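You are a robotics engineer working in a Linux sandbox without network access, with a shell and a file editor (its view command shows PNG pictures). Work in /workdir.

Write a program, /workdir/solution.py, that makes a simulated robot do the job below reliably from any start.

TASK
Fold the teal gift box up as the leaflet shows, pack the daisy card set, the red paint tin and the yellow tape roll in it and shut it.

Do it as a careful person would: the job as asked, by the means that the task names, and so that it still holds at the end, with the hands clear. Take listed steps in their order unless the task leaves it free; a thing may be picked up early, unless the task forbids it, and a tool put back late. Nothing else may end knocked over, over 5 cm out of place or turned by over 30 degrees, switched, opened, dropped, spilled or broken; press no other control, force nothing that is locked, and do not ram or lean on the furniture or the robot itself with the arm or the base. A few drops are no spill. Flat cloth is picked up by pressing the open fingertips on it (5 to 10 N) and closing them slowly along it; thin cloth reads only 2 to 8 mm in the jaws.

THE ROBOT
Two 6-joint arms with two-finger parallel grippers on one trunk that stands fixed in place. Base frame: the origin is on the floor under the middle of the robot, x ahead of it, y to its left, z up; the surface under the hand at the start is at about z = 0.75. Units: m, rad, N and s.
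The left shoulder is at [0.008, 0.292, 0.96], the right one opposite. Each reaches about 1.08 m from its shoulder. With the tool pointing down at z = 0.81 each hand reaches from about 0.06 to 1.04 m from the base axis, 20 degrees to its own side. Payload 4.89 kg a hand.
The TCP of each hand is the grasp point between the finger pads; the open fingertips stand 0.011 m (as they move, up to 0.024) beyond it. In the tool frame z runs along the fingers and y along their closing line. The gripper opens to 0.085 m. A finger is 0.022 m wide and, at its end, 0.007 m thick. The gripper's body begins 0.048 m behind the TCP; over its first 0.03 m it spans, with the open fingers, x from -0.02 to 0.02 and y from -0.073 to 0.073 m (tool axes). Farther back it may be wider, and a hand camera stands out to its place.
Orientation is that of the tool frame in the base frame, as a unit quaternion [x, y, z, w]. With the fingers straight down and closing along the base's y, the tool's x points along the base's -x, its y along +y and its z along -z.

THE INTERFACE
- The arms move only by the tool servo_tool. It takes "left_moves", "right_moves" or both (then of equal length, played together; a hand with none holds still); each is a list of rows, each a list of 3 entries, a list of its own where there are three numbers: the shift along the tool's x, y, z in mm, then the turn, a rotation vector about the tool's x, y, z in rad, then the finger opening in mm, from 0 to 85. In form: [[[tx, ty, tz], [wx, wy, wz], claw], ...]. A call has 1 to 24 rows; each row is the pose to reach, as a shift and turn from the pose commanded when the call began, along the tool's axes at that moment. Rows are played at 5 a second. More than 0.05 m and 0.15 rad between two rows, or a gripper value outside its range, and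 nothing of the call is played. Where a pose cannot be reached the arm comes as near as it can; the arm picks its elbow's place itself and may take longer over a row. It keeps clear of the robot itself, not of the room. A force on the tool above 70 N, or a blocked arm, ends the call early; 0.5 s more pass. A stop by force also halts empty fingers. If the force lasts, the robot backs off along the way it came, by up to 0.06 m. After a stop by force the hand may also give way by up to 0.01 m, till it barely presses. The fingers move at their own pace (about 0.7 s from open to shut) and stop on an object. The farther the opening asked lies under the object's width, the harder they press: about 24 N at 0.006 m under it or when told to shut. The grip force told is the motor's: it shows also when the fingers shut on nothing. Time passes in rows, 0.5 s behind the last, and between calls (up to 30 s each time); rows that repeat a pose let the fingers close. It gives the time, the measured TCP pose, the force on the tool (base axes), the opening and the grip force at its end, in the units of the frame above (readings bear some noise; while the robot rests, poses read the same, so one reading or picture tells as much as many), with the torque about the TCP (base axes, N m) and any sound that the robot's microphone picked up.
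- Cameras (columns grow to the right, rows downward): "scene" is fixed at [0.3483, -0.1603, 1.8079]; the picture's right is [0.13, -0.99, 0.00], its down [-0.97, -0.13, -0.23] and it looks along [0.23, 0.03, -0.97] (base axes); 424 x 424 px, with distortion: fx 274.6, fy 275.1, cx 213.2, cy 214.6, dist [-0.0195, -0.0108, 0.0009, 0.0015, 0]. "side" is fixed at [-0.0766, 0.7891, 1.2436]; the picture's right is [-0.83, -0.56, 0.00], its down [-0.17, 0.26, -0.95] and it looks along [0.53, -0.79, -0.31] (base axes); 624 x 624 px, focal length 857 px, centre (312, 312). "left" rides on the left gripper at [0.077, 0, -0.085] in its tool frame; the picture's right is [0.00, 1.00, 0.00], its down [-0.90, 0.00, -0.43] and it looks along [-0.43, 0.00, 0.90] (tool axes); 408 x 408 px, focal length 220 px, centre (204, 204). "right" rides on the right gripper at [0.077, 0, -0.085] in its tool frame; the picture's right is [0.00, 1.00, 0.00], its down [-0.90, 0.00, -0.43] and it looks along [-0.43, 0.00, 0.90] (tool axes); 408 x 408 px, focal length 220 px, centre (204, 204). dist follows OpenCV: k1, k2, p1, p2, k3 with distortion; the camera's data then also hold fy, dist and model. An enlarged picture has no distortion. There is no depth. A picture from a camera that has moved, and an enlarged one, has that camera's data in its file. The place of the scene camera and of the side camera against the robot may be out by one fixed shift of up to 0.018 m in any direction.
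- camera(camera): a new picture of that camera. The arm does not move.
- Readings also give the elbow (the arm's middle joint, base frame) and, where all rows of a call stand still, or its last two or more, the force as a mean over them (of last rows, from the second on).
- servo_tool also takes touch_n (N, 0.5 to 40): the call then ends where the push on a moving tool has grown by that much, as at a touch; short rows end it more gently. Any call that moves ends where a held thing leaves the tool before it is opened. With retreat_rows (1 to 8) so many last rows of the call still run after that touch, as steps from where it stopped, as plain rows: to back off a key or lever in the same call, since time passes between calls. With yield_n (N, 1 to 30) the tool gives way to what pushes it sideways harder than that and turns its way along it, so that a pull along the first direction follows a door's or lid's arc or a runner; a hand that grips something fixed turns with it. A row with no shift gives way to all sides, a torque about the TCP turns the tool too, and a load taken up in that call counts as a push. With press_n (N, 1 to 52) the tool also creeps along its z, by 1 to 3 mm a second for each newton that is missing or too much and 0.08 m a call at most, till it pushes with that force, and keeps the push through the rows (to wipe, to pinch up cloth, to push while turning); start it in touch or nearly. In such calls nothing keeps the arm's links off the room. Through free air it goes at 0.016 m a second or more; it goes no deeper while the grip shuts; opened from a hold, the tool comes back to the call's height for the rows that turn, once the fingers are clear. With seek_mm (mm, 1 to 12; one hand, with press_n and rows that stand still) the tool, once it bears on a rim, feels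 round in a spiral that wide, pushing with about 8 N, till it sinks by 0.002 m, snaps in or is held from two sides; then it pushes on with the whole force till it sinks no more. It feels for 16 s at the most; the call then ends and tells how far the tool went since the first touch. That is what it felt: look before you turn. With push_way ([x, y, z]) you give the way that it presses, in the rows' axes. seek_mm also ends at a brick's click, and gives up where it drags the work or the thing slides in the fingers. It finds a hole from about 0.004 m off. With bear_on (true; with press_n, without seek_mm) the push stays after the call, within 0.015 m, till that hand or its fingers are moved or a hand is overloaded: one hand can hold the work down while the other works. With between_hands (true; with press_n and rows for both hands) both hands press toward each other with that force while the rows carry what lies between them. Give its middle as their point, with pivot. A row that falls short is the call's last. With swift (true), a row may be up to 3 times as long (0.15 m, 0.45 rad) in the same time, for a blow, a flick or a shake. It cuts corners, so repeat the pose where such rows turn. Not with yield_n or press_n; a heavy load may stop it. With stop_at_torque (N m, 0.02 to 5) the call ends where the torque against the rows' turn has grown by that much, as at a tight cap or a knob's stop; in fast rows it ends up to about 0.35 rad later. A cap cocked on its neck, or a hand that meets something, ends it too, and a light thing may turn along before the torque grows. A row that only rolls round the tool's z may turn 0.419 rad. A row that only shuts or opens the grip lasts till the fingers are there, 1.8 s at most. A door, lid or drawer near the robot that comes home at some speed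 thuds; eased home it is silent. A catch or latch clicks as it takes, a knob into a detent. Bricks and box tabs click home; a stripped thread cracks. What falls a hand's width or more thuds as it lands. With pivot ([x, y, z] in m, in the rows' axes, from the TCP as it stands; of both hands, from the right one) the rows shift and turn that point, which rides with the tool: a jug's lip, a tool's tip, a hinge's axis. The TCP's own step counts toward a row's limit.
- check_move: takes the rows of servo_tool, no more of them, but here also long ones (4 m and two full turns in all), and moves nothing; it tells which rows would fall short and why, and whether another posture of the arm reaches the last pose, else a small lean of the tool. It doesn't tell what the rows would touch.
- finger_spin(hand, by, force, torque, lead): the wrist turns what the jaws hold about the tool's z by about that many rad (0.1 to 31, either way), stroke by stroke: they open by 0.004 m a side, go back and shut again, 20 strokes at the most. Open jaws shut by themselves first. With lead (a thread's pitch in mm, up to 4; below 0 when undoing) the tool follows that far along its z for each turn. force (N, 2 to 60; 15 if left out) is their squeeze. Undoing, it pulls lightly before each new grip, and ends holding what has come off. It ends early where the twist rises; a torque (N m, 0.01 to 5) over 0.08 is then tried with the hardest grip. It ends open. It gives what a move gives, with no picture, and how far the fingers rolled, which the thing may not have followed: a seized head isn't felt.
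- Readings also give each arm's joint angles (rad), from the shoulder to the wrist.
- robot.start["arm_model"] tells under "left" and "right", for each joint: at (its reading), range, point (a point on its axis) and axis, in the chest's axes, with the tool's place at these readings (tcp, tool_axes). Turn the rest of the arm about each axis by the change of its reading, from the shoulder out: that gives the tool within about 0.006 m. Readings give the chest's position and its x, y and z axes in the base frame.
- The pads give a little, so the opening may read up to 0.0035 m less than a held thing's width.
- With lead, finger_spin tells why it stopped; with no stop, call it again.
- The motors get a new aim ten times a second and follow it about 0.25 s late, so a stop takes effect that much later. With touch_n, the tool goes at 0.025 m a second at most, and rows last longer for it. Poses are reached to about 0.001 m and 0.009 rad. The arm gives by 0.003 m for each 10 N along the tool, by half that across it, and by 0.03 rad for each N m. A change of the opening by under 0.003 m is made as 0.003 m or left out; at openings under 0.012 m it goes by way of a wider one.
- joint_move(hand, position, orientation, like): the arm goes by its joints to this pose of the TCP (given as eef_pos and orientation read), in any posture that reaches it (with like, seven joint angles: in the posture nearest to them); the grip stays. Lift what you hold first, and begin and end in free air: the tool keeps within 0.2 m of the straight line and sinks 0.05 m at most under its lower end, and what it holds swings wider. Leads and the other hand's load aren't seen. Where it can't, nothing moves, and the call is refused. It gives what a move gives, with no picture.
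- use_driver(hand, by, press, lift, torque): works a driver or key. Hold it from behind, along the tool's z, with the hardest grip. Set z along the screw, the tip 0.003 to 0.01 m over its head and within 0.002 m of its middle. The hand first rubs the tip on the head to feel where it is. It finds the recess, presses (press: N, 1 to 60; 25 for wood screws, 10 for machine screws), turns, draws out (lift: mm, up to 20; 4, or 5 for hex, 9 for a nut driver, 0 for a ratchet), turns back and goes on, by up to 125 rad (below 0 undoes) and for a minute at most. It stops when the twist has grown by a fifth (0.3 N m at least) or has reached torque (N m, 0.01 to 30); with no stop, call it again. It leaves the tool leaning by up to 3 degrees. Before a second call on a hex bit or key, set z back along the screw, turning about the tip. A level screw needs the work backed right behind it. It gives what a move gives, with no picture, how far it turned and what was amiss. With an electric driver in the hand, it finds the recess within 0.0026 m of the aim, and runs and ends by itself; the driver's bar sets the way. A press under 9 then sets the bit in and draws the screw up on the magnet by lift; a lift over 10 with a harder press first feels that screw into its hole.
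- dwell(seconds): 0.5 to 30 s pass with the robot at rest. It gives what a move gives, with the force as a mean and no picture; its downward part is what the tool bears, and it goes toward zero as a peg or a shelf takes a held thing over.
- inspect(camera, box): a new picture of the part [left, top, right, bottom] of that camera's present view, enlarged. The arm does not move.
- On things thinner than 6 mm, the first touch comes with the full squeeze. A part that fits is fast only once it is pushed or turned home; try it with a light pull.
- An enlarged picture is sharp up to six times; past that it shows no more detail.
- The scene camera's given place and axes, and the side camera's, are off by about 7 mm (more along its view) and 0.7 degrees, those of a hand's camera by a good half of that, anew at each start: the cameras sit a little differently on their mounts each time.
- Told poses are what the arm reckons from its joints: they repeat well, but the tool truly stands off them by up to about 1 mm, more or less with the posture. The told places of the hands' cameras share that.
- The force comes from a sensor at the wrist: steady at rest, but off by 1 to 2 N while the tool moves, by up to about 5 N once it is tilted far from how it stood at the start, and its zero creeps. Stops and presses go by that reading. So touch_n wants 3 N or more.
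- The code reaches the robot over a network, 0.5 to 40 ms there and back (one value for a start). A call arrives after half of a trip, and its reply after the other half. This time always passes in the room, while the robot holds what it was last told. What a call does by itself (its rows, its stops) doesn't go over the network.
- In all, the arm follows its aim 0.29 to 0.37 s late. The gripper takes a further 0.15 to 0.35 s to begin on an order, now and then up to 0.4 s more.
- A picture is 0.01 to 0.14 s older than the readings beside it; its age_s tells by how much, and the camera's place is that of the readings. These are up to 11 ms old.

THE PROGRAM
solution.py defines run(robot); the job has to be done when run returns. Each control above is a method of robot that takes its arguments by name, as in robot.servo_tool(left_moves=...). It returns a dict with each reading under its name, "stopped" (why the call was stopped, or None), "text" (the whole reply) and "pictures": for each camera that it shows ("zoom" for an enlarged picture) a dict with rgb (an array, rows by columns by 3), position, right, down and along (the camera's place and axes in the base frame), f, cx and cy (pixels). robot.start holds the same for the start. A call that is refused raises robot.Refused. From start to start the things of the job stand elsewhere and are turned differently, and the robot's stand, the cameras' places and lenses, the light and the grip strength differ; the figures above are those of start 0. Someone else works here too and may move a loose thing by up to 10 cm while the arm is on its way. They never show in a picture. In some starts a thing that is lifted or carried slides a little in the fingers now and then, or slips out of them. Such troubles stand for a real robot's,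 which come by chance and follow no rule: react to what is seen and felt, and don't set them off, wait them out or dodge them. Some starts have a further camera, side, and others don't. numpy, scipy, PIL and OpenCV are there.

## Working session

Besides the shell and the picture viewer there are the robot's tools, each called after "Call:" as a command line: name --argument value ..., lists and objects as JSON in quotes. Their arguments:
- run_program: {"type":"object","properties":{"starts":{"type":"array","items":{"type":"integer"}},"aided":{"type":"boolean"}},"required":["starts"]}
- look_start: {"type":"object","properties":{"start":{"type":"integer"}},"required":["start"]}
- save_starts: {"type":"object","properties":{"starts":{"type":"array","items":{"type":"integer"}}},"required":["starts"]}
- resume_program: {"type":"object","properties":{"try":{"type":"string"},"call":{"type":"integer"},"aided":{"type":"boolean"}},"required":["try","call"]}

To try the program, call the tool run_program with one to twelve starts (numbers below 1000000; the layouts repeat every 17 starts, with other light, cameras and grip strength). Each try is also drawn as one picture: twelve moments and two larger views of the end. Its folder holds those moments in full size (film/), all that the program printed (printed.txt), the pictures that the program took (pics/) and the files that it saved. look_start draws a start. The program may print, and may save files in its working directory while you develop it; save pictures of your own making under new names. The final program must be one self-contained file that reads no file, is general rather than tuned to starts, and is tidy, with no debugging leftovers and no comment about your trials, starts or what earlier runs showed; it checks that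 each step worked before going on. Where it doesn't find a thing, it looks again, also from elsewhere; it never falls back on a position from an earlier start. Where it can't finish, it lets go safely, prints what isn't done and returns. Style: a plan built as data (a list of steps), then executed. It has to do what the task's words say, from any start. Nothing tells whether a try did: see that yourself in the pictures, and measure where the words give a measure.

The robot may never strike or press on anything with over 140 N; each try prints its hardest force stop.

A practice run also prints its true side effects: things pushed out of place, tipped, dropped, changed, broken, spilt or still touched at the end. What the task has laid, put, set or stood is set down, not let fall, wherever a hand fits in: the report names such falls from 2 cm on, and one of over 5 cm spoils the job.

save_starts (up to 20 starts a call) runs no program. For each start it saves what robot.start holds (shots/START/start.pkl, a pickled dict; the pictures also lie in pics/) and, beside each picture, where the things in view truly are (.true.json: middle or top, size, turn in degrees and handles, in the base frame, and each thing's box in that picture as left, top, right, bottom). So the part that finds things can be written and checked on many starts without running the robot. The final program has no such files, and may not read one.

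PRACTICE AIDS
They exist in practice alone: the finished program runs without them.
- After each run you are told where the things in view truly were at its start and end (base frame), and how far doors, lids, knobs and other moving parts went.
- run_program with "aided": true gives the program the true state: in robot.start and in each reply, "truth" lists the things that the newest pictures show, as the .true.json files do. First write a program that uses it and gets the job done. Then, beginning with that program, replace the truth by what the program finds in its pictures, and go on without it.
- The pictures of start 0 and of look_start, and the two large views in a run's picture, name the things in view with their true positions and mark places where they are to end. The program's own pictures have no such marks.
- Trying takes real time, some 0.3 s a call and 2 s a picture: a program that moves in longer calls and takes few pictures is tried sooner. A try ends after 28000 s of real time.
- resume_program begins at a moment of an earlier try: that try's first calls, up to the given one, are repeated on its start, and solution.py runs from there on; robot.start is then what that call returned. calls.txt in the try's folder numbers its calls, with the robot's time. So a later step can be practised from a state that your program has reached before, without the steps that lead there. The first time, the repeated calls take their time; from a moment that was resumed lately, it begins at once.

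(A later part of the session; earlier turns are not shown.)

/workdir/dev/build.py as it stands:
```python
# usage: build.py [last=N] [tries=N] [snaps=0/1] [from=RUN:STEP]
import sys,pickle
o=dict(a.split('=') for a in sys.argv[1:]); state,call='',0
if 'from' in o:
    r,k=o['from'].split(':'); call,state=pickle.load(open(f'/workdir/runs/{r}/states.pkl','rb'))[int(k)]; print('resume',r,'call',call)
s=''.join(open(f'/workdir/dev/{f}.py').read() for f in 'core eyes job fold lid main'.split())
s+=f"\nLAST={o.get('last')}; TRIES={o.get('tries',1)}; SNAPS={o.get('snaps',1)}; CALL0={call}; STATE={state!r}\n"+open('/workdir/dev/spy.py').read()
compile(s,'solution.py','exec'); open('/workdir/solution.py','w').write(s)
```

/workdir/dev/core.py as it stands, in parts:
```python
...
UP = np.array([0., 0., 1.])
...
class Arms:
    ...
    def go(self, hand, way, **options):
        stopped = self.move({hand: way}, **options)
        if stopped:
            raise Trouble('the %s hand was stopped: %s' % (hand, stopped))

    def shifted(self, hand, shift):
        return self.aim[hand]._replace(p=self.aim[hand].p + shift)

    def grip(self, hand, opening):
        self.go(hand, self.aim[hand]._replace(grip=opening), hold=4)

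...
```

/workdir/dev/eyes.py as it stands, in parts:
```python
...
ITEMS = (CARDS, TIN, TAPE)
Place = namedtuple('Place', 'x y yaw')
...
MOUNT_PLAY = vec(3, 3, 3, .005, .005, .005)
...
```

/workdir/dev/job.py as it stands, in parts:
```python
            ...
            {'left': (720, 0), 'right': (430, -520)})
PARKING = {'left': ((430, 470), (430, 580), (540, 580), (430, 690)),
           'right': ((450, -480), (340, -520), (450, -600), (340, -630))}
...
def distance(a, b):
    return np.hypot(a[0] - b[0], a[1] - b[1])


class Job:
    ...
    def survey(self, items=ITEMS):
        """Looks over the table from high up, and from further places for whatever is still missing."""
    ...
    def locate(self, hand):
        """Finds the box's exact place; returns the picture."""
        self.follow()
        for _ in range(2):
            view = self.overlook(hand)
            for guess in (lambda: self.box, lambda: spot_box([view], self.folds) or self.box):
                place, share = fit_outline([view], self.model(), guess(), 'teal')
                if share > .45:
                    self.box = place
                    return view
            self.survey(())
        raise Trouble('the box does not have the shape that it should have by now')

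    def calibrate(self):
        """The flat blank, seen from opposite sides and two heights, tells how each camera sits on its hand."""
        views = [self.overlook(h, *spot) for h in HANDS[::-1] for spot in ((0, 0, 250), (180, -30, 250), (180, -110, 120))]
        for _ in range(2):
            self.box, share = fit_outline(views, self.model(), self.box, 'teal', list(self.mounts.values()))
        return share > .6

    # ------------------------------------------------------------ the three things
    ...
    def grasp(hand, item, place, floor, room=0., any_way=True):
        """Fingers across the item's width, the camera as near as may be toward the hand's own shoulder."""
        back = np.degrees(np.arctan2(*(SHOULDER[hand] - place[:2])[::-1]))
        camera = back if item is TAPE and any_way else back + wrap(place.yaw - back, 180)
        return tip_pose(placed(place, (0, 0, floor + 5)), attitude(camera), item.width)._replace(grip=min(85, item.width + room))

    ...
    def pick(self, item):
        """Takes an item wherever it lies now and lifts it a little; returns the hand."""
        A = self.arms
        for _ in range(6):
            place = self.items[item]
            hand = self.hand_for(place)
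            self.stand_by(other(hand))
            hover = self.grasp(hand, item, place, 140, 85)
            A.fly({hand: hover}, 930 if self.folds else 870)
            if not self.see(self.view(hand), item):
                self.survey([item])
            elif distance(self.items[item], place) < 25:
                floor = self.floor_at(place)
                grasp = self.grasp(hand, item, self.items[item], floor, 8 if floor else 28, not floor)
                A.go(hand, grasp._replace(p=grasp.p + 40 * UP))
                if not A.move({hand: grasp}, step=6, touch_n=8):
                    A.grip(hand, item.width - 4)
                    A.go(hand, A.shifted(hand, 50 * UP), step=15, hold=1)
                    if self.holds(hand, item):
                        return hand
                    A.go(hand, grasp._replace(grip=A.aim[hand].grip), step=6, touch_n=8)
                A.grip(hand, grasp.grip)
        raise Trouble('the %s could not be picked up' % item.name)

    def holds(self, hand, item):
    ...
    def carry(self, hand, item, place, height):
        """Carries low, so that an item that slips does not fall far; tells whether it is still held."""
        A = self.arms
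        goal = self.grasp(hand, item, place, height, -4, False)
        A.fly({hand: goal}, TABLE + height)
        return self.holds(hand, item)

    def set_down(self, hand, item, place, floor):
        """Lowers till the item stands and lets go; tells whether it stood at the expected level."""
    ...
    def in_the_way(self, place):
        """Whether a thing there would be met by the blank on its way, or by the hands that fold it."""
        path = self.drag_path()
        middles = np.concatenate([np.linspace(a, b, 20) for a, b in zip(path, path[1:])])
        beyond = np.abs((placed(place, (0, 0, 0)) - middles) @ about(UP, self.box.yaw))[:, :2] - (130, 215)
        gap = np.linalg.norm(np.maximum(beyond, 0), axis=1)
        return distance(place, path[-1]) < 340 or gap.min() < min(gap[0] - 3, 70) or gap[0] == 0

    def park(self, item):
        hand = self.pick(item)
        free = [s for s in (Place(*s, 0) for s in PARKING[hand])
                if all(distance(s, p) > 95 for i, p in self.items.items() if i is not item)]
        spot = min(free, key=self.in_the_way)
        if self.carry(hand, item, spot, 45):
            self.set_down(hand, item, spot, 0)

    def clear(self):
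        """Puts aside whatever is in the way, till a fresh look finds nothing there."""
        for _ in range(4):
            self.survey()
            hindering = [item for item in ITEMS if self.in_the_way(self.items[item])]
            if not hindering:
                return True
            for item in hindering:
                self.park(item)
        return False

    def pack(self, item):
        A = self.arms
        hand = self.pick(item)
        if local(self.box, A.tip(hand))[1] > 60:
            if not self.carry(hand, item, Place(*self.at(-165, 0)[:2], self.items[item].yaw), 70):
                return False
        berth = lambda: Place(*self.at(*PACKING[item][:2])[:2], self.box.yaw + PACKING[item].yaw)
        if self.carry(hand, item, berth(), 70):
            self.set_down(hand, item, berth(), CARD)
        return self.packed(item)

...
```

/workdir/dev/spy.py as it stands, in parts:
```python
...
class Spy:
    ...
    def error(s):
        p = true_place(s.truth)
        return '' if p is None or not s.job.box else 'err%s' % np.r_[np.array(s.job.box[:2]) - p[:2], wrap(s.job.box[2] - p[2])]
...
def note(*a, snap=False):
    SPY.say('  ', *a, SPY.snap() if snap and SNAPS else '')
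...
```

View /workdir/runs/044_start3/film.png

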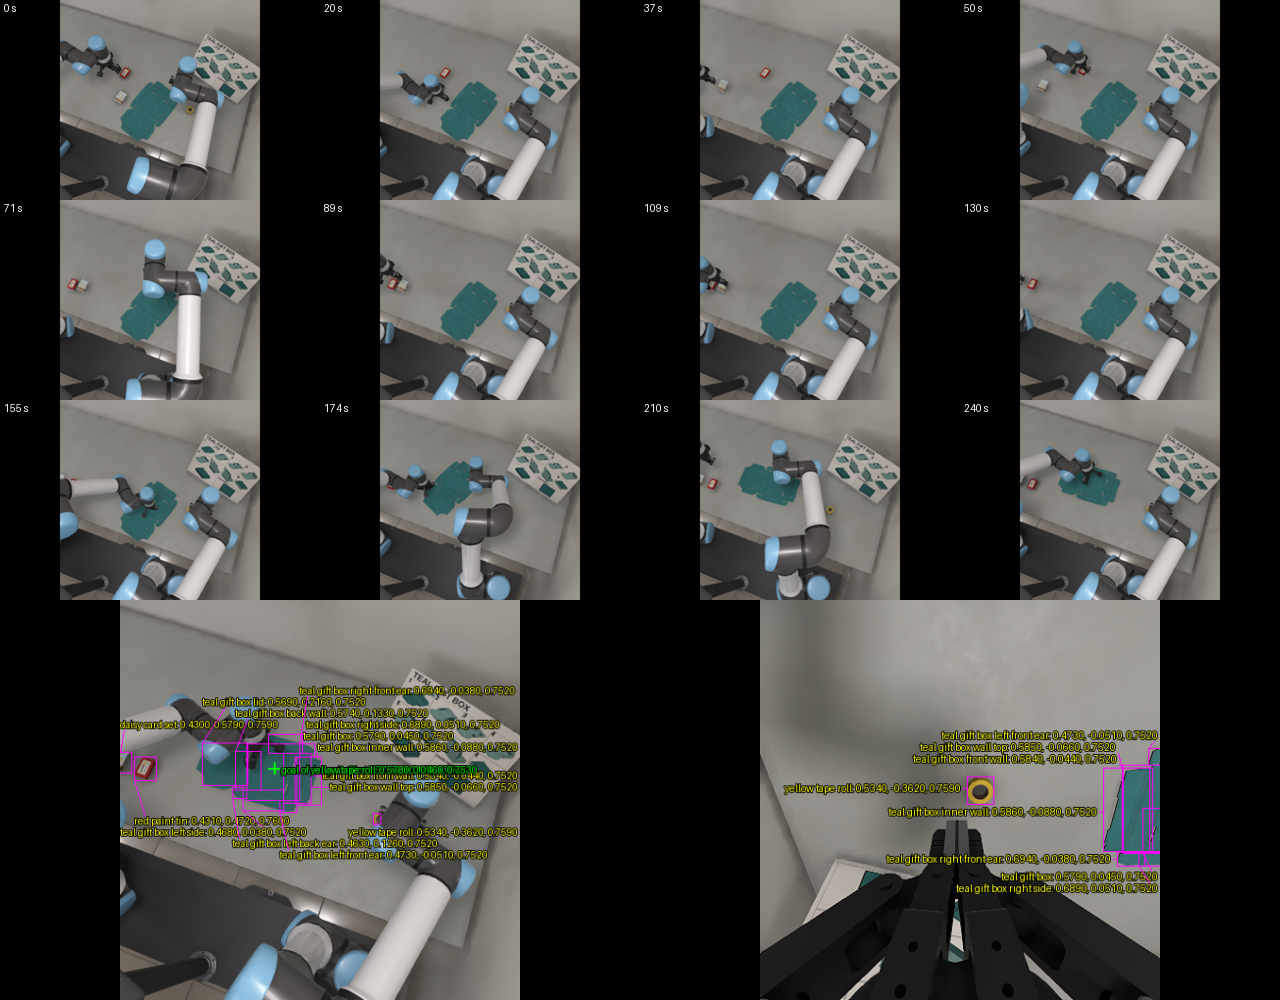

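```bash
cd /workdir; python3 - <<'E'
import re
p='dev/job.py'; s=open(p).read()
s=s.replace("((430, 470), (430, 580), (540, 580), (430, 690))","((430, 470), (430, 575), (430, 675), (545, 580))")
s=s.replace("""        A = self.arms
        for _ in range(6):
            place = self.items[item]""","""        A = self.arms
        room = 24
        for _ in range(7):
            place = self.items[item]""")
s=s.replace("grasp = self.grasp(hand, item, self.items[item], floor, 8 if floor else 28, not floor)","grasp = self.grasp(hand, item, self.items[item], floor, 8 if floor else room, not floor)")
s=s.replace("""                    A.go(hand, A.shifted(hand, 50 * UP), step=15, hold=1)
                    if self.holds""","""                    A.go(hand, A.shifted(hand, 30 * UP), step=15, hold=1)
                    if self.holds""")
s=s.replace("""                A.grip(hand, grasp.grip)
        raise""","""                A.grip(hand, grasp.grip)
                room = 34 - room
        raise""")
s=s.replace("""        hand = self.pick(item)
        free = [s for s in (Place(*s, 0) for s in PARKING[hand])
                if all(distance(s, p) > 95 for i, p in self.items.items() if i is not item)]
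        spot = min(free, key=self.in_the_way)
        if self.carry(hand, item, spot, 45):
            self.set_down(hand, item, spot, 0)
""","""        hand = self.pick(item)
        spots = [Place(*s, 0) for s in np.roll(PARKING[hand], -ITEMS.index(item), 0)]
        free = [s for s in spots if all(distance(s, p) > 90 for i, p in self.items.items() if i is not item)]
        spot = min(free or spots, key=self.in_the_way)
        return self.carry(hand, item, spot, 32) and self.set_down(hand, item, spot, 0)
""")
s=s.replace("""        for _ in range(4):
            self.survey()
            hindering = [item for item in ITEMS if self.in_the_way(self.items[item])]
            if not hindering:
                return True
            for item in hindering:
                self.park(item)
""","""        for _ in range(6):
            self.survey()
            hindering = [item for item in ITEMS[::-1] if self.in_the_way(self.items[item])]
            if not hindering:
                return True
            for item in hindering:
                if not self.park(item):
                    break
""")
s=s.replace("self.items[item].yaw), 70)","self.items[item].yaw), 32)").replace("berth(), 70)","berth(), 55)")
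s=s.replace("""list(self.mounts.values()))
""","""list(self.mounts.values()))
        note('mounts', share, *[m / MOUNT_PLAY for m in self.mounts.values()], SPY.error())
""")
s=s.replace("""                if share > .45:
""","""                note('share', hand, round(share * 100))
                if share > .45:
""")
open(p,'w').write(s)
p='dev/spy.py'; s=open(p).read()
s=re.sub(r"wrapped\('calibrate'.*\n","",s); open(p,'w').write(s)
E
python3 dev/build.py tries=1
```

```text
(no output)
```

Call:
run_program --starts '[6,7,8,10]' --aided true

```text
start 6: the program ran to its end; ended at 491 s after 263 calls; force stops 1, the hardest at 86 N; side effects: none; picture: runs/045_start6/film.png
truly, at the start (base frame, m): teal gift box middle [0.548, -0.13, 0.751], turned 100.0 degrees; daisy card set middle [0.575, 0.126, 0.759], turned -11.0 degrees; teal gift box inside top [0.547, -0.13, 0.753], turned 100.0 degrees; red paint tin middle [0.782, 0.001, 0.76], turned 166.0 degrees; yellow tape roll middle [0.773, -0.157, 0.759], turned -66.0 degrees; teal gift box right front ear middle [0.617, -0.006, 0.751], turned to 0.0 degrees (shut 90.0, open 0.0); teal gift box left side middle [0.567, -0.239, 0.751], turned to 0.0 degrees (shut 90.0, open 0.0); teal gift box left back ear middle [0.481, -0.254, 0.751], turned to 0.0 degrees (shut 90.0, open 0.0); teal gift box right side middle [0.529, -0.021, 0.751], turned to 0.0 degrees (shut 90.0, open 0.0); teal gift box left front ear middle [0.655, -0.223, 0.751], turned to 0.0 degrees (shut 90.0, open 0.0); teal gift box left lid wing middle [0.395, -0.259, 0.751], turned to 0.0 degrees (shut 90.0, open 0.0); leaflet middle [0.822, -0.456, 0.883], turned -84.0 degrees; teal gift box back wall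 middle [0.461, -0.145, 0.751], turned to -0.0 degrees (shut 90.0, open 0.0); teal gift box right back ear middle [0.443, -0.036, 0.751], turned to 0.0 degrees (shut 90.0, open 0.0); teal gift box wall top middle [0.657, -0.11, 0.751], turned to -0.0 degrees (shut 90.0, open 0.0); teal gift box front wall middle [0.635, -0.114, 0.751], turned to -0.0 degrees (shut 90.0, open 0.0)
truly, at the end (base frame, m): teal gift box middle [0.578, 0.04, 0.752], turned 2.0 degrees; daisy card set middle [0.43, 0.47, 0.759], turned 0.0 degrees; teal gift box inside top [0.578, 0.042, 0.753], turned 2.0 degrees; red paint tin middle [0.433, 0.575, 0.76], turned 180.0 degrees; yellow tape roll middle [0.436, 0.676, 0.759], turned -37.0 degrees; teal gift box wall top middle [0.58, -0.026, 0.789], turned to 93.9 degrees (shut 90.0, open 0.0); teal gift box front wall middle [0.58, -0.029, 0.771], turned to 89.2 degrees (shut 90.0, open 0.0); teal gift box inner wall middle [0.58, -0.022, 0.77], turned to 85.0 degrees (shut 90.0, open 0.0); teal gift box lid flap middle [0.571, 0.29, 0.752], turned to 0.0 degrees (shut 90.0, open 0.0); teal gift box right front ear middle [0.648, -0.024, 0.77], turned to 89.5 degrees (shut 90.0, open 0.0); teal gift box left front ear middle [0.512, -0.028, 0.77], turned to 89.5 degrees (shut 90.0, open 0.0); teal gift box right side middle [0.669, 0.042, 0.771], turned to 89.9 degrees (shut 90.0, open 0.0); teal gift box left side middle [0.486, 0.037, 0.771], turned to 89.9 degrees (shut 90.0, open 0.0); teal gift box lid middle [0.573, 0.211, 0.752], turned to 0.1 degrees (shut 90.0, open 0.0); teal gift box right back ear middle [0.646, 0.11, 0.77], turned to 83.5 degrees (shut 90.0, open 0.0); teal gift box left back ear middle [0.506, 0.107,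 0.77], turned to 82.1 degrees (shut 90.0, open 0.0)
truly, parts that move: teal gift box right front ear turns from 90 (shut) to 0 (open) degrees: 0 at the start, -78.9 to 154.7 on the way, 89.5 at the end; teal gift box left side turns from 90 (shut) to 0 (open) degrees: 0 at the start, 0 to 161.5 on the way, 89.9 at the end; teal gift box left back ear turns from 90 (shut) to 0 (open) degrees: 0 at the start, -78.9 to 154.3 on the way, 82.1 at the end; teal gift box right side turns from 90 (shut) to 0 (open) degrees: 0 at the start, 0 to 160.9 on the way, 89.9 at the end; teal gift box left front ear turns from 90 (shut) to 0 (open) degrees: 0 at the start, -78.9 to 153.9 on the way, 89.5 at the end; teal gift box left lid wing turns from 90 (shut) to 0 (open) degrees: 0 at the start, 0 to 0 on the way, 0 at the end; teal gift box back wall turns from 90 (shut) to 0 (open) degrees: -0 at the start, -0.9 to 0.1 on the way, -0.1 at the end; teal gift box right back ear turns from 90 (shut) to 0 (open) degrees: 0 at the start, -78.9 to 155.8 on the way, 83.5 at the end
FAILED 14 raise the back wall a hand was stopped on its way: stopped in row 16 (left hand): the force on the tool passed its limit at 86 N (the readings are from after the stop); t

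start 7: the program ran to its end; ended at 481 s after 258 calls; force stops 0; side effects: gift box front is still touched; gift box roll is still touched; gift box inner is still touched; picture: runs/045_start7/film.png
truly, at the start (base frame, m): teal gift box middle [0.694, -0.129, 0.751], turned -71.0 degrees; daisy card set middle [0.589, 0.074, 0.759], turned -150.0 degrees; teal gift box inside top [0.695, -0.129, 0.753], turned -71.0 degrees; red paint tin middle [0.463, 0.009, 0.76], turned 65.0 degrees; yellow tape roll middle [0.466, -0.146, 0.759], turned 21.0 degrees; teal gift box right front ear middle [0.646, -0.263, 0.751], turned to 0.0 degrees (shut 90.0, open 0.0); teal gift box inner wall middle [0.569, -0.173, 0.751], turned to 0.0 degrees (shut 90.0, open 0.0); teal gift box wall top middle [0.589, -0.166, 0.751], turned to -0.0 degrees (shut 90.0, open 0.0); teal gift box front wall middle [0.61, -0.158, 0.751], turned to -0.0 degrees (shut 90.0, open 0.0); teal gift box right side middle [0.73, -0.234, 0.751], turned to 0.0 degrees (shut 90.0, open 0.0); teal gift box left back ear middle [0.74, 0.004, 0.751], turned to 0.0 degrees (shut 90.0, open 0.0); teal gift box left lid wing middle [0.825, 0.023, 0.751], turned to 0.0 degrees (shut 90.0, open 0.0); teal gift box left side middle [0.657, -0.025, 0.751], turned to 0.0 degrees (shut 90.0, open 0.0); teal gift box left front ear middle [0.573, -0.054, 0.751], turned to 0.0 degrees (shut 90.0, open 0.0); teal gift box right back ear middle [0.813, -0.205, 0.751], turned to 0.0 degrees (shut 90.0, open 0.0); teal gift box back wall middle [0.777, -0.1, 0.751], turned to -0.0 degrees (shut 90.0, open 0.0)
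truly, at the end (base frame, m): teal gift box middle [0.557, 0.05, 0.793], turned -5.0 degrees; daisy card set middle [0.42, 0.47, 0.759], turned 180.0 degrees; teal gift box inside top [0.558, 0.052, 0.795], turned -5.0 degrees; red paint tin middle [0.421, 0.575, 0.76], turned 180.0 degrees; yellow tape roll middle [0.422, 0.675, 0.759], turned 65.0 degrees; teal gift box inner wall middle [0.561, -0.019, 0.843], turned to 90.9 degrees (shut 90.0, open 0.0); teal gift box wall top middle [0.558, -0.037, 0.839], turned to 23.5 degrees (shut 90.0, open 0.0); teal gift box front wall middle [0.555, -0.028, 0.819], turned to 53.9 degrees (shut 90.0, open 0.0); teal gift box right front ear middle [0.626, -0.021, 0.81], turned to 83.4 degrees (shut 90.0, open 0.0); teal gift box left front ear middle [0.489, -0.009, 0.835], turned to 83.8 degrees (shut 90.0, open 0.0); teal gift box right side middle [0.652, 0.045, 0.796], turned to 85.2 degrees (shut 90.0, open 0.0); teal gift box left side middle [0.47, 0.06, 0.828], turned to 85.0 degrees (shut 90.0, open 0.0); teal gift box right back ear middle [0.636, 0.114, 0.792], turned to 84.1 degrees (shut 90.0, open 0.0); teal gift box left back ear middle [0.495, 0.125, 0.818], turned to 85.3 degrees (shut 90.0, open 0.0); teal gift box back wall middle [0.563, 0.138, 0.783], turned to 1.7 degrees (shut 90.0, open 0.0); teal gift box right lid wing middle [0.668, 0.214, 0.758], turned to 1.0 degrees (shut 90.0, open 0.0)
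truly, parts that move: teal gift box right front ear turns from 90 (shut) to 0 (open) degrees: 0 at the start, -78.8 to 154.3 on the way, 83.4 at the end; teal gift box inner wall turns from 90 (shut) to 0 (open) degrees: 0 at the start, -4 to 96.2 on the way, 90.9 at the end; teal gift box wall top turns from 90 (shut) to 0 (open) degrees: -0 at the start, -0 to 42.2 on the way, 23.5 at the end; teal gift box front wall turns from 90 (shut) to 0 (open) degrees: -0 at the start, -0 to 83.7 on the way, 53.9 at the end; teal gift box right side turns from 90 (shut) to 0 (open) degrees: 0 at the start, 0 to 160.8 on the way, 85.2 at the end; teal gift box left back ear turns from 90 (shut) to 0 (open) degrees: 0 at the start, -78.9 to 156.7 on the way, 85.3 at the end; teal gift box left lid wing turns from 90 (shut) to 0 (open) degrees: 0 at the start, 0 to 0 on the way, -0 at the end; teal gift box left side turns from 90 (shut) to 0 (open) degrees: 0 at the start, 0 to 161.5 on the way, 85 at the end
FAILED 13 roll the inner wall over till its tabs click its check failed

start 8: the program ran to its end; ended at 406 s after 210 calls; force stops 1, the hardest at 70 N; side effects: none; picture: runs/045_start8/film.png
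truly, at the start (base frame, m): teal gift box middle [0.67, -0.156, 0.751], turned -78.0 degrees; daisy card set middle [0.43, -0.248, 0.759], turned 90.0 degrees; teal gift box inside top [0.671, -0.155, 0.753], turned -78.0 degrees; red paint tin middle [0.669, 0.002, 0.76], turned 12.0 degrees; yellow tape roll middle [0.315, -0.401, 0.759], turned 11.0 degrees; teal gift box left side middle [0.646, -0.047, 0.751], turned to 0.0 degrees (shut 90.0, open 0.0); teal gift box left back ear middle [0.732, -0.029, 0.751], turned to 0.0 degrees (shut 90.0, open 0.0); teal gift box left front ear middle [0.559, -0.067, 0.751], turned to 0.0 degrees (shut 90.0, open 0.0); teal gift box left lid wing middle [0.818, -0.02, 0.751], turned to 0.0 degrees (shut 90.0, open 0.0); teal gift box back wall middle [0.756, -0.137, 0.751], turned to -0.0 degrees (shut 90.0, open 0.0); teal gift box front wall middle [0.583, -0.174, 0.751], turned to -0.0 degrees (shut 90.0, open 0.0); teal gift box wall top middle [0.562, -0.179, 0.751], turned to -0.0 degrees (shut 90.0, open 0.0); teal gift box inner wall middle [0.54, -0.184, 0.751], turned to 0.0 degrees (shut 90.0, open 0.0); teal gift box lid middle [0.837, -0.119, 0.751], turned to 0.0 degrees (shut 90.0, open 0.0); teal gift box right front ear middle [0.606, -0.282, 0.751], turned to 0.0 degrees (shut 90.0, open 0.0); teal gift box lid flap middle [0.914, -0.102, 0.751], turned to 0.0 degrees (shut 90.0, open 0.0)
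truly, at the end (base frame, m): teal gift box middle [0.602, 0.11, 0.752], turned -13.0 degrees; daisy card set middle [0.431, 0.47, 0.759], turned -180.0 degrees; teal gift box inside top [0.602, 0.112, 0.753], turned -13.0 degrees; red paint tin middle [0.432, 0.575, 0.76], turned 0.0 degrees; yellow tape roll middle [0.315, -0.401, 0.759], turned 11.0 degrees; teal gift box inner wall middle [0.574, -0.008, 0.784], turned to 27.1 degrees (shut 90.0, open 0.0); teal gift box wall top middle [0.577, 0.005, 0.767], turned to 5.6 degrees (shut 90.0, open 0.0); teal gift box right front ear middle [0.655, 0.028, 0.773], turned to 84.0 degrees (shut 90.0, open 0.0); teal gift box front wall middle [0.582, 0.026, 0.759], turned to 21.9 degrees (shut 90.0, open 0.0); teal gift box lid flap middle [0.658, 0.354, 0.752], turned to 0.0 degrees (shut 90.0, open 0.0); teal gift box left front ear middle [0.517, 0.06, 0.773], turned to 83.8 degrees (shut 90.0, open 0.0); teal gift box right side middle [0.693, 0.089, 0.771], turned to 83.1 degrees (shut 90.0, open 0.0); teal gift box left side middle [0.51, 0.131, 0.771], turned to 83.3 degrees (shut 90.0, open 0.0); teal gift box lid middle [0.64, 0.277, 0.752], turned to 0.1 degrees (shut 90.0, open 0.0); teal gift box right back ear middle [0.687, 0.161, 0.773], turned to 81.7 degrees (shut 90.0, open 0.0); teal gift box left lid wing middle [0.542, 0.302, 0.752], turned to 0.0 degrees (shut 90.0, open 0.0)
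truly, parts that move: teal gift box left side turns from 90 (shut) to 0 (open) degrees: 0 at the start, 0 to 161.6 on the way, 83.3 at the end; teal gift box left back ear turns from 90 (shut) to 0 (open) degrees: 0 at the start, -78.9 to 155.6 on the way, 82.9 at the end; teal gift box left front ear turns from 90 (shut) to 0 (open) degrees: 0 at the start, -78.9 to 153.1 on the way, 83.8 at the end; teal gift box left lid wing turns from 90 (shut) to 0 (open) degrees: 0 at the start, -0.1 to 0 on the way, 0 at the end; teal gift box back wall turns from 90 (shut) to 0 (open) degrees: -0 at the start, -0.8 to -0 on the way, -0.2 at the end; teal gift box front wall turns from 90 (shut) to 0 (open) degrees: -0 at the start, -0 to 77.6 on the way, 21.9 at the end; teal gift box wall top turns from 90 (shut) to 0 (open) degrees: -0 at the start, -0.3 to 25.2 on the way, 5.6 at the end; teal gift box inner wall turns from 90 (shut) to 0 (open) degrees: 0 at the start, -2.9 to 93.6 on the way, 27.1 at the end
FAILED 14 raise the back wall a hand was stopped on its way: stopped in row 19 (left hand): the force on the tool passed its limit at 70 N (the readings are from after the stop); t

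start 10: the program ran to its end; ended at 565 s after 312 calls; force stops 1, the hardest at 70 N; side effects: none; picture: runs/045_start10/film.png
truly, at the start (base frame, m): teal gift box middle [0.706, -0.097, 0.751], turned -89.0 degrees; daisy card set middle [0.547, 0.098, 0.759], turned -27.0 degrees; teal gift box inside top [0.708, -0.097, 0.753], turned -89.0 degrees; red paint tin middle [0.66, 0.072, 0.76], turned 7.0 degrees; yellow tape roll middle [0.475, -0.239, 0.759], turned 15.0 degrees; leaflet middle [0.878, -0.499, 0.883], turned -102.0 degrees; teal gift box left front ear middle [0.615, 0.011, 0.751], turned to 0.0 degrees (shut 90.0, open 0.0); teal gift box right side middle [0.709, -0.208, 0.751], turned to 0.0 degrees (shut 90.0, open 0.0); teal gift box right front ear middle [0.62, -0.209, 0.751], turned to 0.0 degrees (shut 90.0, open 0.0); teal gift box left side middle [0.704, 0.014, 0.751], turned to 0.0 degrees (shut 90.0, open 0.0); teal gift box right back ear middle [0.797, -0.205, 0.751], turned to 0.0 degrees (shut 90.0, open 0.0); teal gift box inner wall middle [0.574, -0.1, 0.751], turned to 0.0 degrees (shut 90.0, open 0.0); teal gift box wall top middle [0.596, -0.1, 0.751], turned to -0.0 degrees (shut 90.0, open 0.0); teal gift box front wall middle [0.618, -0.099, 0.751], turned to -0.0 degrees (shut 90.0, open 0.0); teal gift box left back ear middle [0.791, 0.015, 0.751], turned to 0.0 degrees (shut 90.0, open 0.0); teal gift box right lid wing middle [0.883, -0.194, 0.751], turned to 0.0 degrees (shut 90.0, open 0.0)
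truly, at the end (base frame, m): teal gift box middle [0.572, 0.027, 0.752], turned -5.0 degrees; daisy card set middle [0.434, 0.47, 0.759], turned 0.0 degrees; teal gift box inside top [0.572, 0.029, 0.753], turned -5.0 degrees; red paint tin middle [0.435, 0.575, 0.76], turned 0.0 degrees; yellow tape roll middle [0.434, 0.675, 0.759], turned 64.0 degrees; teal gift box wall top middle [0.566, -0.038, 0.789], turned to 92.1 degrees (shut 90.0, open 0.0); teal gift box front wall middle [0.566, -0.042, 0.771], turned to 89.2 degrees (shut 90.0, open 0.0); teal gift box inner wall middle [0.567, -0.035, 0.771], turned to 86.9 degrees (shut 90.0, open 0.0); teal gift box lid flap middle [0.592, 0.277, 0.752], turned to 0.5 degrees (shut 90.0, open 0.0); teal gift box left front ear middle [0.499, -0.033, 0.77], turned to 89.5 degrees (shut 90.0, open 0.0); teal gift box right front ear middle [0.634, -0.044, 0.77], turned to 89.5 degrees (shut 90.0, open 0.0); teal gift box left side middle [0.48, 0.035, 0.771], turned to 89.9 degrees (shut 90.0, open 0.0); teal gift box right side middle [0.663, 0.02, 0.771], turned to 89.9 degrees (shut 90.0, open 0.0); teal gift box lid middle [0.585, 0.198, 0.752], turned to 0.0 degrees (shut 90.0, open 0.0); teal gift box right back ear middle [0.647, 0.089, 0.77], turned to 86.6 degrees (shut 90.0, open 0.0); teal gift box left back ear middle [0.507, 0.101, 0.77], turned to 84.8 degrees (shut 90.0, open 0.0)
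truly, parts that move: teal gift box left front ear turns from 90 (shut) to 0 (open) degrees: 0 at the start, -78.9 to 155.3 on the way, 89.5 at the end; teal gift box right side turns from 90 (shut) to 0 (open) degrees: 0 at the start, 0 to 160.9 on the way, 89.9 at the end; teal gift box right front ear turns from 90 (shut) to 0 (open) degrees: 0 at the start, -78.9 to 152.8 on the way, 89.5 at the end; teal gift box left side turns from 90 (shut) to 0 (open) degrees: 0 at the start, 0 to 161.5 on the way, 89.9 at the end; teal gift box right back ear turns from 90 (shut) to 0 (open) degrees: 0 at the start, -78.9 to 154.5 on the way, 86.6 at the end; teal gift box inner wall turns from 90 (shut) to 0 (open) degrees: 0 at the start, -1.5 to 129.3 on the way, 86.9 at the end; teal gift box wall top turns from 90 (shut) to 0 (open) degrees: -0 at the start, -0.3 to 95.9 on the way, 92.1 at the end; teal gift box front wall turns from 90 (shut) to 0 (open) degrees: -0 at the start, -0 to 90.8 on the way, 89.2 at the end
FAILED 14 raise the back wall the left hand was stopped: stopped in row 3 (left hand): the force on the tool passed its limit at 70 N (the readings are from after the stop); the co
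```

```bash
cd /workdir; for s in 6 7; do echo == $s; sed -n '/STEP 3/,$p' runs/045_start$s/notes.txt | cut -c1-170; done
```

```text
== 6
[111 202s] STEP 3 line up the hand cameras
[133 239s]    mounts 0.9 [ 0.7 -0.2 -0.4  0.6  0.3  1.3] [-0.6  1.1  1.6 -0.7  0.2  1.6] err[-0.3  0.6  0.3] 
[133 239s] STEP 4 fold up the left side
[137 247s]    share right 100 
[137 247s]    located [578.1  45.9   3.2]  err[-0.3  1.1  0.3] 
[144 260s]    share left 87 
[144 260s]    located [578.   45.    3.1]  err[-0.4  0.2  0.3] 
[148 268s]    bite -0.4 19.0 
[151 277s]    folded [-11.6   2.8  32.7] 
[155 284s]    share left 75 
[155 284s]    located [578.6  44.9   2.6] LBE=-38 LFE=-38 LS=84 err[-0.2  0.1  0.3] 
[155 284s] STEP 5 fold up the right side
[159 292s]    bite -0.1 13.3 
[162 301s]    folded [10.2  0.6 23.1] 
[166 308s]    share left 61 
[166 308s]    located [576.5  44.    3.2] LBE=-38 LFE=-38 LS=84 RBE=-39 RFE=-39 RS=85 err[-0.1 -0.2  0.3] 
[166 308s] STEP 6 fold in the left back ear
[169 317s]    ear [-0.1 -0.1  0.7] 19.2 0.4 
[173 322s]    share left 66 
[173 322s]    located [575.9  43.9   3.1] LBE=82 LFE=-38 LS=83 RBE=-39 RFE=-39 RS=85 err[-0.7 -0.1  0. ] 
[173 322s] STEP 7 fold in the right back ear
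[176 332s]    TEXT stopped in row 22 (left hand): the held thing left the tool; the commanded pose is now the measured one
[177 333s]    ear [ 0.5 -0.4  0.4] 19.2 1.1 
[181 338s]    share left 69 
[181 338s]    located [576.3  43.8   3.1] LBE=82 LFE=-38 LS=83 RBE=84 RFE=-39 RS=84 err[-0.3  0.   0.3] 
[181 338s] STEP 8 fold in the left front ear
[184 341s]    share left 70 
[184 341s]    located [576.3  43.8   3.1] LBE=82 LFE=-38 LS=83 RBE=84 RFE=-39 RS=84 err[-0.3  0.   0.3] 
[193 356s]    share right 74 
[193 356s]    located [576.3  45.1   3.2] LBE=82 LFE=-38 LS=83 RBE=84 RS=84 err[-0.3  1.3  0.3] 
[196 364s]    TEXT stopped in row 22 (right hand): the held thing left the tool; the commanded pose is now the measured one
[197 366s]    ear [-3.  -2.9  0.1] 19.2 1.8 
[201 371s]    share right 76 
[201 371s]    located [576.6  45.2   3.3] LBE=82 LFE=84 LS=83 RBE=84 RS=84 err[-0.   1.2  0.2] 
[201 371s] STEP 9 fold in the right front ear
[204 380s]    ear [-1.1 -0.5  0.2] 18.7 0.1 
[208 385s]    share right 73 
[208 385s]    located [576.3  45.2   3.3] LBE=82 LFE=84 LS=83 RBE=84 RFE=83 RS=82 err[-0.1  1.2  0.3] 
[208 385s] STEP 10 set the left side upright
[211 391s] STEP 11 set the right side upright
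[214 397s] STEP 12 raise the front wall
[218 405s]    bite 4.1 0.6 
[222 412s]    bite 2.8 8.3 
[226 423s]    front pinch 2.9 
[230 433s] STEP 13 roll the inner wall over till its tabs click
[235 443s]    TEXT stopped in row 4 (right hand): the held thing left the tool; the commanded pose is now the measured one
[241 451s]    rolled 10.4 [-0.5 -0.9  2.6] FW=91 IW=124 LBE=82 LFE=90 LS=86 RBE=84 RFE=90 RS=86 WT=53 err[0.  1.4 0.3]
[247 461s]    pressed 9.1 [-9.3  6.4 49.4] [ 75.  -59.3  42. ] FW=90 IW=117 LBE=82 LFE=90 LS=87 RBE=84 RFE=90 RS=87 WT=62 err[-2.2  3.1  1.4]
[248 462s]    TEXT heard: click, click
[249 462s]    opened 13.3 [-7.7  6.6 47.1] [ 75.4 -59.2  38.3] FW=89 IW=85 LBE=82 LFE=90 LS=90 RBE=84 RFE=90 RS=90 WT=95 err[-2.8  3.9  1.7]
[251 467s] STEP 14 raise the back wall
[255 476s]    share right 83 
[255 476s]    located [577.7  41.2   2. ] FW=89 IW=85 LBE=82 LFE=90 LS=90 RBE=84 RFE=90 RS=90 WT=94 err[-0.1  1.4  0.4] 
[256 480s]    TEXT stops so far: 1, the hardest at 86 N / stopped in row 16 (left hand): the force on the tool passed its limit at 86 N (the readings are from after the s
[257 481s]    TEXT stops so far: 1, the hardest at 86 N
[258 483s]    TEXT stops so far: 1, the hardest at 86 N
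[259 485s]    TEXT stops so far: 1, the hardest at 86 N
[260 486s]    TEXT stops so far: 1, the hardest at 86 N
[261 488s]    TEXT stops so far: 1, the hardest at 86 N
[262 491s]    TEXT stops so far: 1, the hardest at 86 N
[262 491s]    amiss a hand was stopped on its way: stopped in row 16 (left hand): the force on the tool passed its limit at 86 N (the readings are from after the stop); t
[263 491s]    failed FW=89 IW=85 LBE=82 LFE=90 LS=90 RBE=84 RFE=90 RS=90 WT=94 err[-0.1  1.4  0.4]
== 7
[81 151s] STEP 3 line up the hand cameras
[103 189s]    mounts 0.9 [-0.5  2.1  0.3 -1.6 -0.2  1.3] [-0.4 -1.3 -1.4 -1.1 -1.4  2.4] err[0.3 1.3 0.6] 
[103 189s] STEP 4 fold up the left side
[107 197s]    share right 99 
[107 197s]    located [566.7  52.2  -3.5]  err[0.9 1.6 0.6] 
[114 209s]    share left 86 
[114 209s]    located [565.9  51.6  -3.6]  err[0.1 1.  0.5] 
[118 217s]    bite 1.3 15.6 
[121 226s]    folded [-12.4   4.1  29.8] 
[125 234s]    share left 74 
[125 234s]    located [565.4  51.4  -3.7] LBE=-38 LFE=-38 LS=84 err[-0.4  1.2  0.4] 
[125 234s] STEP 5 fold up the right side
[129 242s]    bite -0.2 0.4 
[133 250s]    bite -0.2 12.1 
[136 259s]    folded [ 9.2  2.5 21.5] 
[140 266s]    share left 63 
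[140 266s]    located [563.4  50.6  -2.6] LBE=-38 LFE=-38 LS=84 RBE=-38 RFE=-38 RS=85 err[0.4 0.6 0.6] 
[140 266s] STEP 6 fold in the left back ear
[143 276s]    ear [-1.8 -0.8 -0.6] 17.9 0.4 
[147 281s]    share left 66 
[147 281s]    located [562.8  50.2  -2.8] LBE=85 LFE=-38 LS=82 RBE=-38 RFE=-38 RS=85 err[-0.2  0.2  0.5] 
[147 281s] STEP 7 fold in the right back ear
[150 289s]    TEXT stopped in row 21 (left hand): the held thing left the tool; the commanded pose is now the measured one
[151 290s]    ear [ 0.2 -0.7 -0.1] 19.5 1.0 
[155 296s]    share left 67 
[155 296s]    located [563.1  50.3  -2.7] LBE=85 LFE=-38 LS=82 RBE=84 RFE=-38 RS=82 err[0.1 0.3 0.5] 
[155 296s] STEP 8 fold in the left front ear
[158 298s]    share left 68 
[158 298s]    located [563.2  50.3  -2.7] LBE=85 LFE=-38 LS=82 RBE=84 RFE=-38 RS=82 err[0.2 0.3 0.5] 
[167 314s]    share right 65 
[167 314s]    located [563.7  51.3  -2.7] LBE=85 LFE=-38 LS=82 RBE=84 RS=82 err[0.5 1.3 0.5] 
[170 322s]    ear [-2.2 -1.7 -0.5] 17.6 1.5 
[174 328s]    share right 69 
[174 328s]    located [563.8  51.1  -2.6] LBE=85 LFE=84 LS=82 RBE=84 RS=82 err[0.4 1.1 0.4] 
[174 328s] STEP 9 fold in the right front ear
[177 337s]    ear [ 0.4 -0.1  0.2] 19.2 0.3 
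[181 342s]    share right 70 
[181 342s]    located [563.9  51.4  -2.6] LBE=85 LFE=84 LS=82 RBE=84 RFE=83 RS=82 err[0.5 1.4 0.4] 
[181 342s] STEP 10 set the left side upright
[184 348s] STEP 11 set the right side upright
[187 354s] STEP 12 raise the front wall
[191 362s]    bite 1.5 0.9 
[195 369s]    bite 6.4 2.9 
[199 376s]    bite 6.8 2.6 
[203 383s]    bite 5.3 2.7 
[207 390s]    bite 4.4 2.7 
[211 398s]    bite 3.7 2.4 
[215 404s]    bite 5.9 2.6 
[219 412s]    bite 4.1 2.1 
[223 423s]    front pinch 3.2 
[227 432s] STEP 13 roll the inner wall over till its tabs click
[232 444s]    TEXT stopped in row 4 (right hand): the held thing left the tool; the commanded pose is now the measured one
[238 456s]    rolled 30.7 [ 1.3 -1.1  4.1] FW=84 IW=49 LBE=85 LFE=88 LS=82 RBE=84 RFE=88 RS=82 WT=8 err[0.1 0.9 0.2]
[244 464s]    pressed 36.8 [-6.8 -3.3 47.1] [ 68.6 -67.9  57.8] FW=60 IW=70 LBE=85 LFE=84 LS=82 RBE=84 RFE=83 RS=82 WT=26 err[-6.5 -1.4  4. ]
[246 466s]    opened 36.5 [-6.1 -5.6 47.1] [ 68.7 -68.7  56.6] FW=57 IW=68 LBE=85 LFE=84 LS=82 RBE=84 RFE=83 RS=82 WT=32 err[-6.5 -2.4  4. ]
[248 468s]    pressed 36.5 [-7.2 -3.7 47. ] [ 69.2 -68.4  55.7] FW=54 IW=65 LBE=85 LFE=84 LS=82 RBE=84 RFE=83 RS=82 WT=37 err[-6.5 -4.2  4. ]
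[250 470s]    opened 36.8 [-5.9 -6.  46.6] [ 69.1 -68.7  54.2] FW=50 IW=64 LBE=85 LFE=84 LS=82 RBE=84 RFE=83 RS=82 WT=42 err[-6.5 -5.2  4. ]
[252 473s]    pressed 36.8 [-8.1  5.1 43.1] [ 68.6 -64.8  40.5] FW=46 IW=96 LBE=85 LFE=90 LS=91 RBE=84 RFE=90 RS=91 WT=32 err[-3.7 -6.2  2.1]
[254 475s]    opened 36.8 [-7.   4.4 42.5] [ 68.7 -65.   40.5] FW=46 IW=96 LBE=85 LFE=90 LS=91 RBE=84 RFE=90 RS=91 WT=32 err[-3.9 -6.   2. ]
[257 481s]    amiss its check failed 
[258 481s]    failed BW=2 FW=54 IW=91 LBE=85 LFE=84 LS=85 RBE=84 RFE=83 RS=85 WT=24 err[6.1 2.8 1.8]
```

```bash
cd /workdir; for s in 8 10; do echo == $s; grep -E 'mounts|amiss|bite' runs/045_start$s/notes.txt | cut -c1-150;  sed -n '/STEP 12/,$p' runs/045_start$s/notes.txt | cut -c1-170; done
```

```text
== 8
[80 153s]    mounts 0.9 [-0.1 -0.3  0.3  0.  -0.   1.1] [ 0.2  1.1 -0.2  1.  -0.6  1.1] err[0.4 0.7 0.3] 
[95 181s]    bite 3.4 14.2 
[106 205s]    bite 3.5 9.6 
[165 320s]    bite 0.1 0.9 
[169 328s]    bite 0.7 7.3 
[209 406s]    amiss a hand was stopped on its way: stopped in row 19 (left hand): the force on the tool passed its limit at 70 N (the readings are fro
[161 312s] STEP 12 raise the front wall
[165 320s]    bite 0.1 0.9 
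[169 328s]    bite 0.7 7.3 
[173 340s]    front pinch 2.7 
[177 349s] STEP 13 roll the inner wall over till its tabs click
[187 365s]    rolled 36.3 [-0.2 -3.8 10.4] FW=70 IW=84 LBE=83 LFE=86 LS=83 RBE=82 RFE=86 RS=83 WT=14 err[ 0.2 -0.5  0.3]
[188 367s]    TEXT stopped in row 4 (right hand): the held thing left the tool; the commanded pose is now the measured one
[194 374s]    pressed 3.3 [-2.6  1.7 43.7] [ 69.6 -68.5  36.9] FW=13 IW=90 LBE=83 LFE=84 LS=83 RBE=82 RFE=84 RS=83 err[ -7.4 -41.9   2. ]
[196 376s]    opened 13.2 [-6.7 -8.3 48.8] [ 68.5 -73.3  34.3] FW=11 IW=76 LBE=83 LFE=84 LS=83 RBE=82 RFE=84 RS=83 err[ -6.6 -44.1   1.4]
[198 381s] STEP 14 raise the back wall
[202 390s]    share right 10 
[202 390s]    share right 53 
[202 390s]    located [605.4 109.9 -11.5] FW=22 IW=27 LBE=83 LFE=84 LS=83 RFE=84 RS=83 WT=6 err[ 3.8 -0.4  1.5] 
[203 395s]    TEXT stops so far: 1, the hardest at 70 N / stopped in row 19 (left hand): the force on the tool passed its limit at 70 N (the readings are from after the s
[204 396s]    TEXT stops so far: 1, the hardest at 70 N
[205 398s]    TEXT stops so far: 1, the hardest at 70 N
[206 401s]    TEXT stops so far: 1, the hardest at 70 N
[207 402s]    TEXT stops so far: 1, the hardest at 70 N
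[208 404s]    TEXT stops so far: 1, the hardest at 70 N
[209 406s]    TEXT stops so far: 1, the hardest at 70 N
[209 406s]    amiss a hand was stopped on its way: stopped in row 19 (left hand): the force on the tool passed its limit at 70 N (the readings are from after the stop); t
[210 406s]    failed FW=22 IW=27 LFE=84 LS=83 RBE=82 RFE=84 RS=83 WT=6 err[ 3.8 -0.4  1.5]
== 10
[113 206s]    mounts 0.9 [ 0.9 -0.8 -0.5  0.3  0.6  0.4] [1.2 1.4 0.4 1.8 0.9 0.9] err[-0.4 -0.4  0.1] 
[128 234s]    bite 4.5 1.7 
[132 241s]    bite 6.2 1.6 
[136 247s]    bite 5.8 1.5 
[140 253s]    bite 6.1 1.8 
[144 259s]    bite 6.9 1.3 
[148 265s]    bite 4.3 12.4 
[159 288s]    bite 0.3 13.9 
[239 432s]    bite 3.0 0.8 
[243 439s]    bite 4.3 1.0 
[247 446s]    bite 1.2 1.3 
[251 453s]    bite 3.7 2.4 
[255 460s]    bite 4.1 3.0 
[259 467s]    bite 3.9 2.6 
[263 473s]    bite 5.1 2.5 
[267 480s]    bite 7.6 1.3 
[311 565s]    amiss the left hand was stopped: stopped in row 3 (left hand): the force on the tool passed its limit at 70 N (the readings are from aft
[235 424s] STEP 12 raise the front wall
[239 432s]    bite 3.0 0.8 
[243 439s]    bite 4.3 1.0 
[247 446s]    bite 1.2 1.3 
[251 453s]    bite 3.7 2.4 
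[255 460s]    bite 4.1 3.0 
[259 467s]    bite 3.9 2.6 
[263 473s]    bite 5.1 2.5 
[267 480s]    bite 7.6 1.3 
[271 491s]    front pinch 2.9 
[275 501s] STEP 13 roll the inner wall over till its tabs click
[281 513s]    TEXT stopped in row 3 (right hand): the held thing left the tool; the commanded pose is now the measured one
[282 515s]    TEXT stopped in row 1 (right hand): the held thing left the tool; the commanded pose is now the measured one
[283 516s]    TEXT stopped in row 2 (right hand): the held thing left the tool; the commanded pose is now the measured one
[287 520s]    rolled 11.2 [ 1.6  6.6 -0.7] FW=91 IW=125 LBE=85 LFE=90 LS=87 RBE=87 RFE=90 RS=87 WT=48 err[ 0.5 -0.4  0.1]
[293 529s]    pressed 9.2 [-6.6  4.8 48.3] [ 69.1 -66.   42.4] FW=90 IW=118 LBE=85 LFE=90 LS=87 RBE=87 RFE=90 RS=87 WT=62 err[-1.8  2.2  1.2]
[294 531s]    TEXT heard: click, click
[295 531s]    opened 13.2 [-7.6  5.1 50. ] [ 69.8 -66.   38.6] FW=89 IW=85 LBE=85 LFE=90 LS=90 RBE=87 RFE=90 RS=90 WT=96 err[-2.2  2.8  1.6]
[297 535s] STEP 14 raise the back wall
[301 544s]    share right 81 
[301 544s]    located [571.3  32.6  -3.6] FW=89 IW=85 LBE=85 LFE=90 LS=90 RBE=87 RFE=90 RS=90 WT=94 err[ 0.7 -0.3  0.2] 
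[305 553s]    TEXT stops so far: 1, the hardest at 70 N / stopped in row 3 (left hand): the force on the tool passed its limit at 70 N (the readings are from after the st
[306 554s]    TEXT stops so far: 1, the hardest at 70 N
[307 557s]    TEXT stops so far: 1, the hardest at 70 N
[308 559s]    TEXT stops so far: 1, the hardest at 70 N
[309 560s]    TEXT stops so far: 1, the hardest at 70 N
[310 562s]    TEXT stops so far: 1, the hardest at 70 N
[311 565s]    TEXT stops so far: 1, the hardest at 70 N
[311 565s]    amiss the left hand was stopped: stopped in row 3 (left hand): the force on the tool passed its limit at 70 N (the readings are from after the stop); the co
[312 565s]    failed FW=89 IW=87 LBE=85 LFE=90 LS=90 RBE=87 RFE=90 RS=90 WT=92 err[-0.3  5.2  1.1]
```

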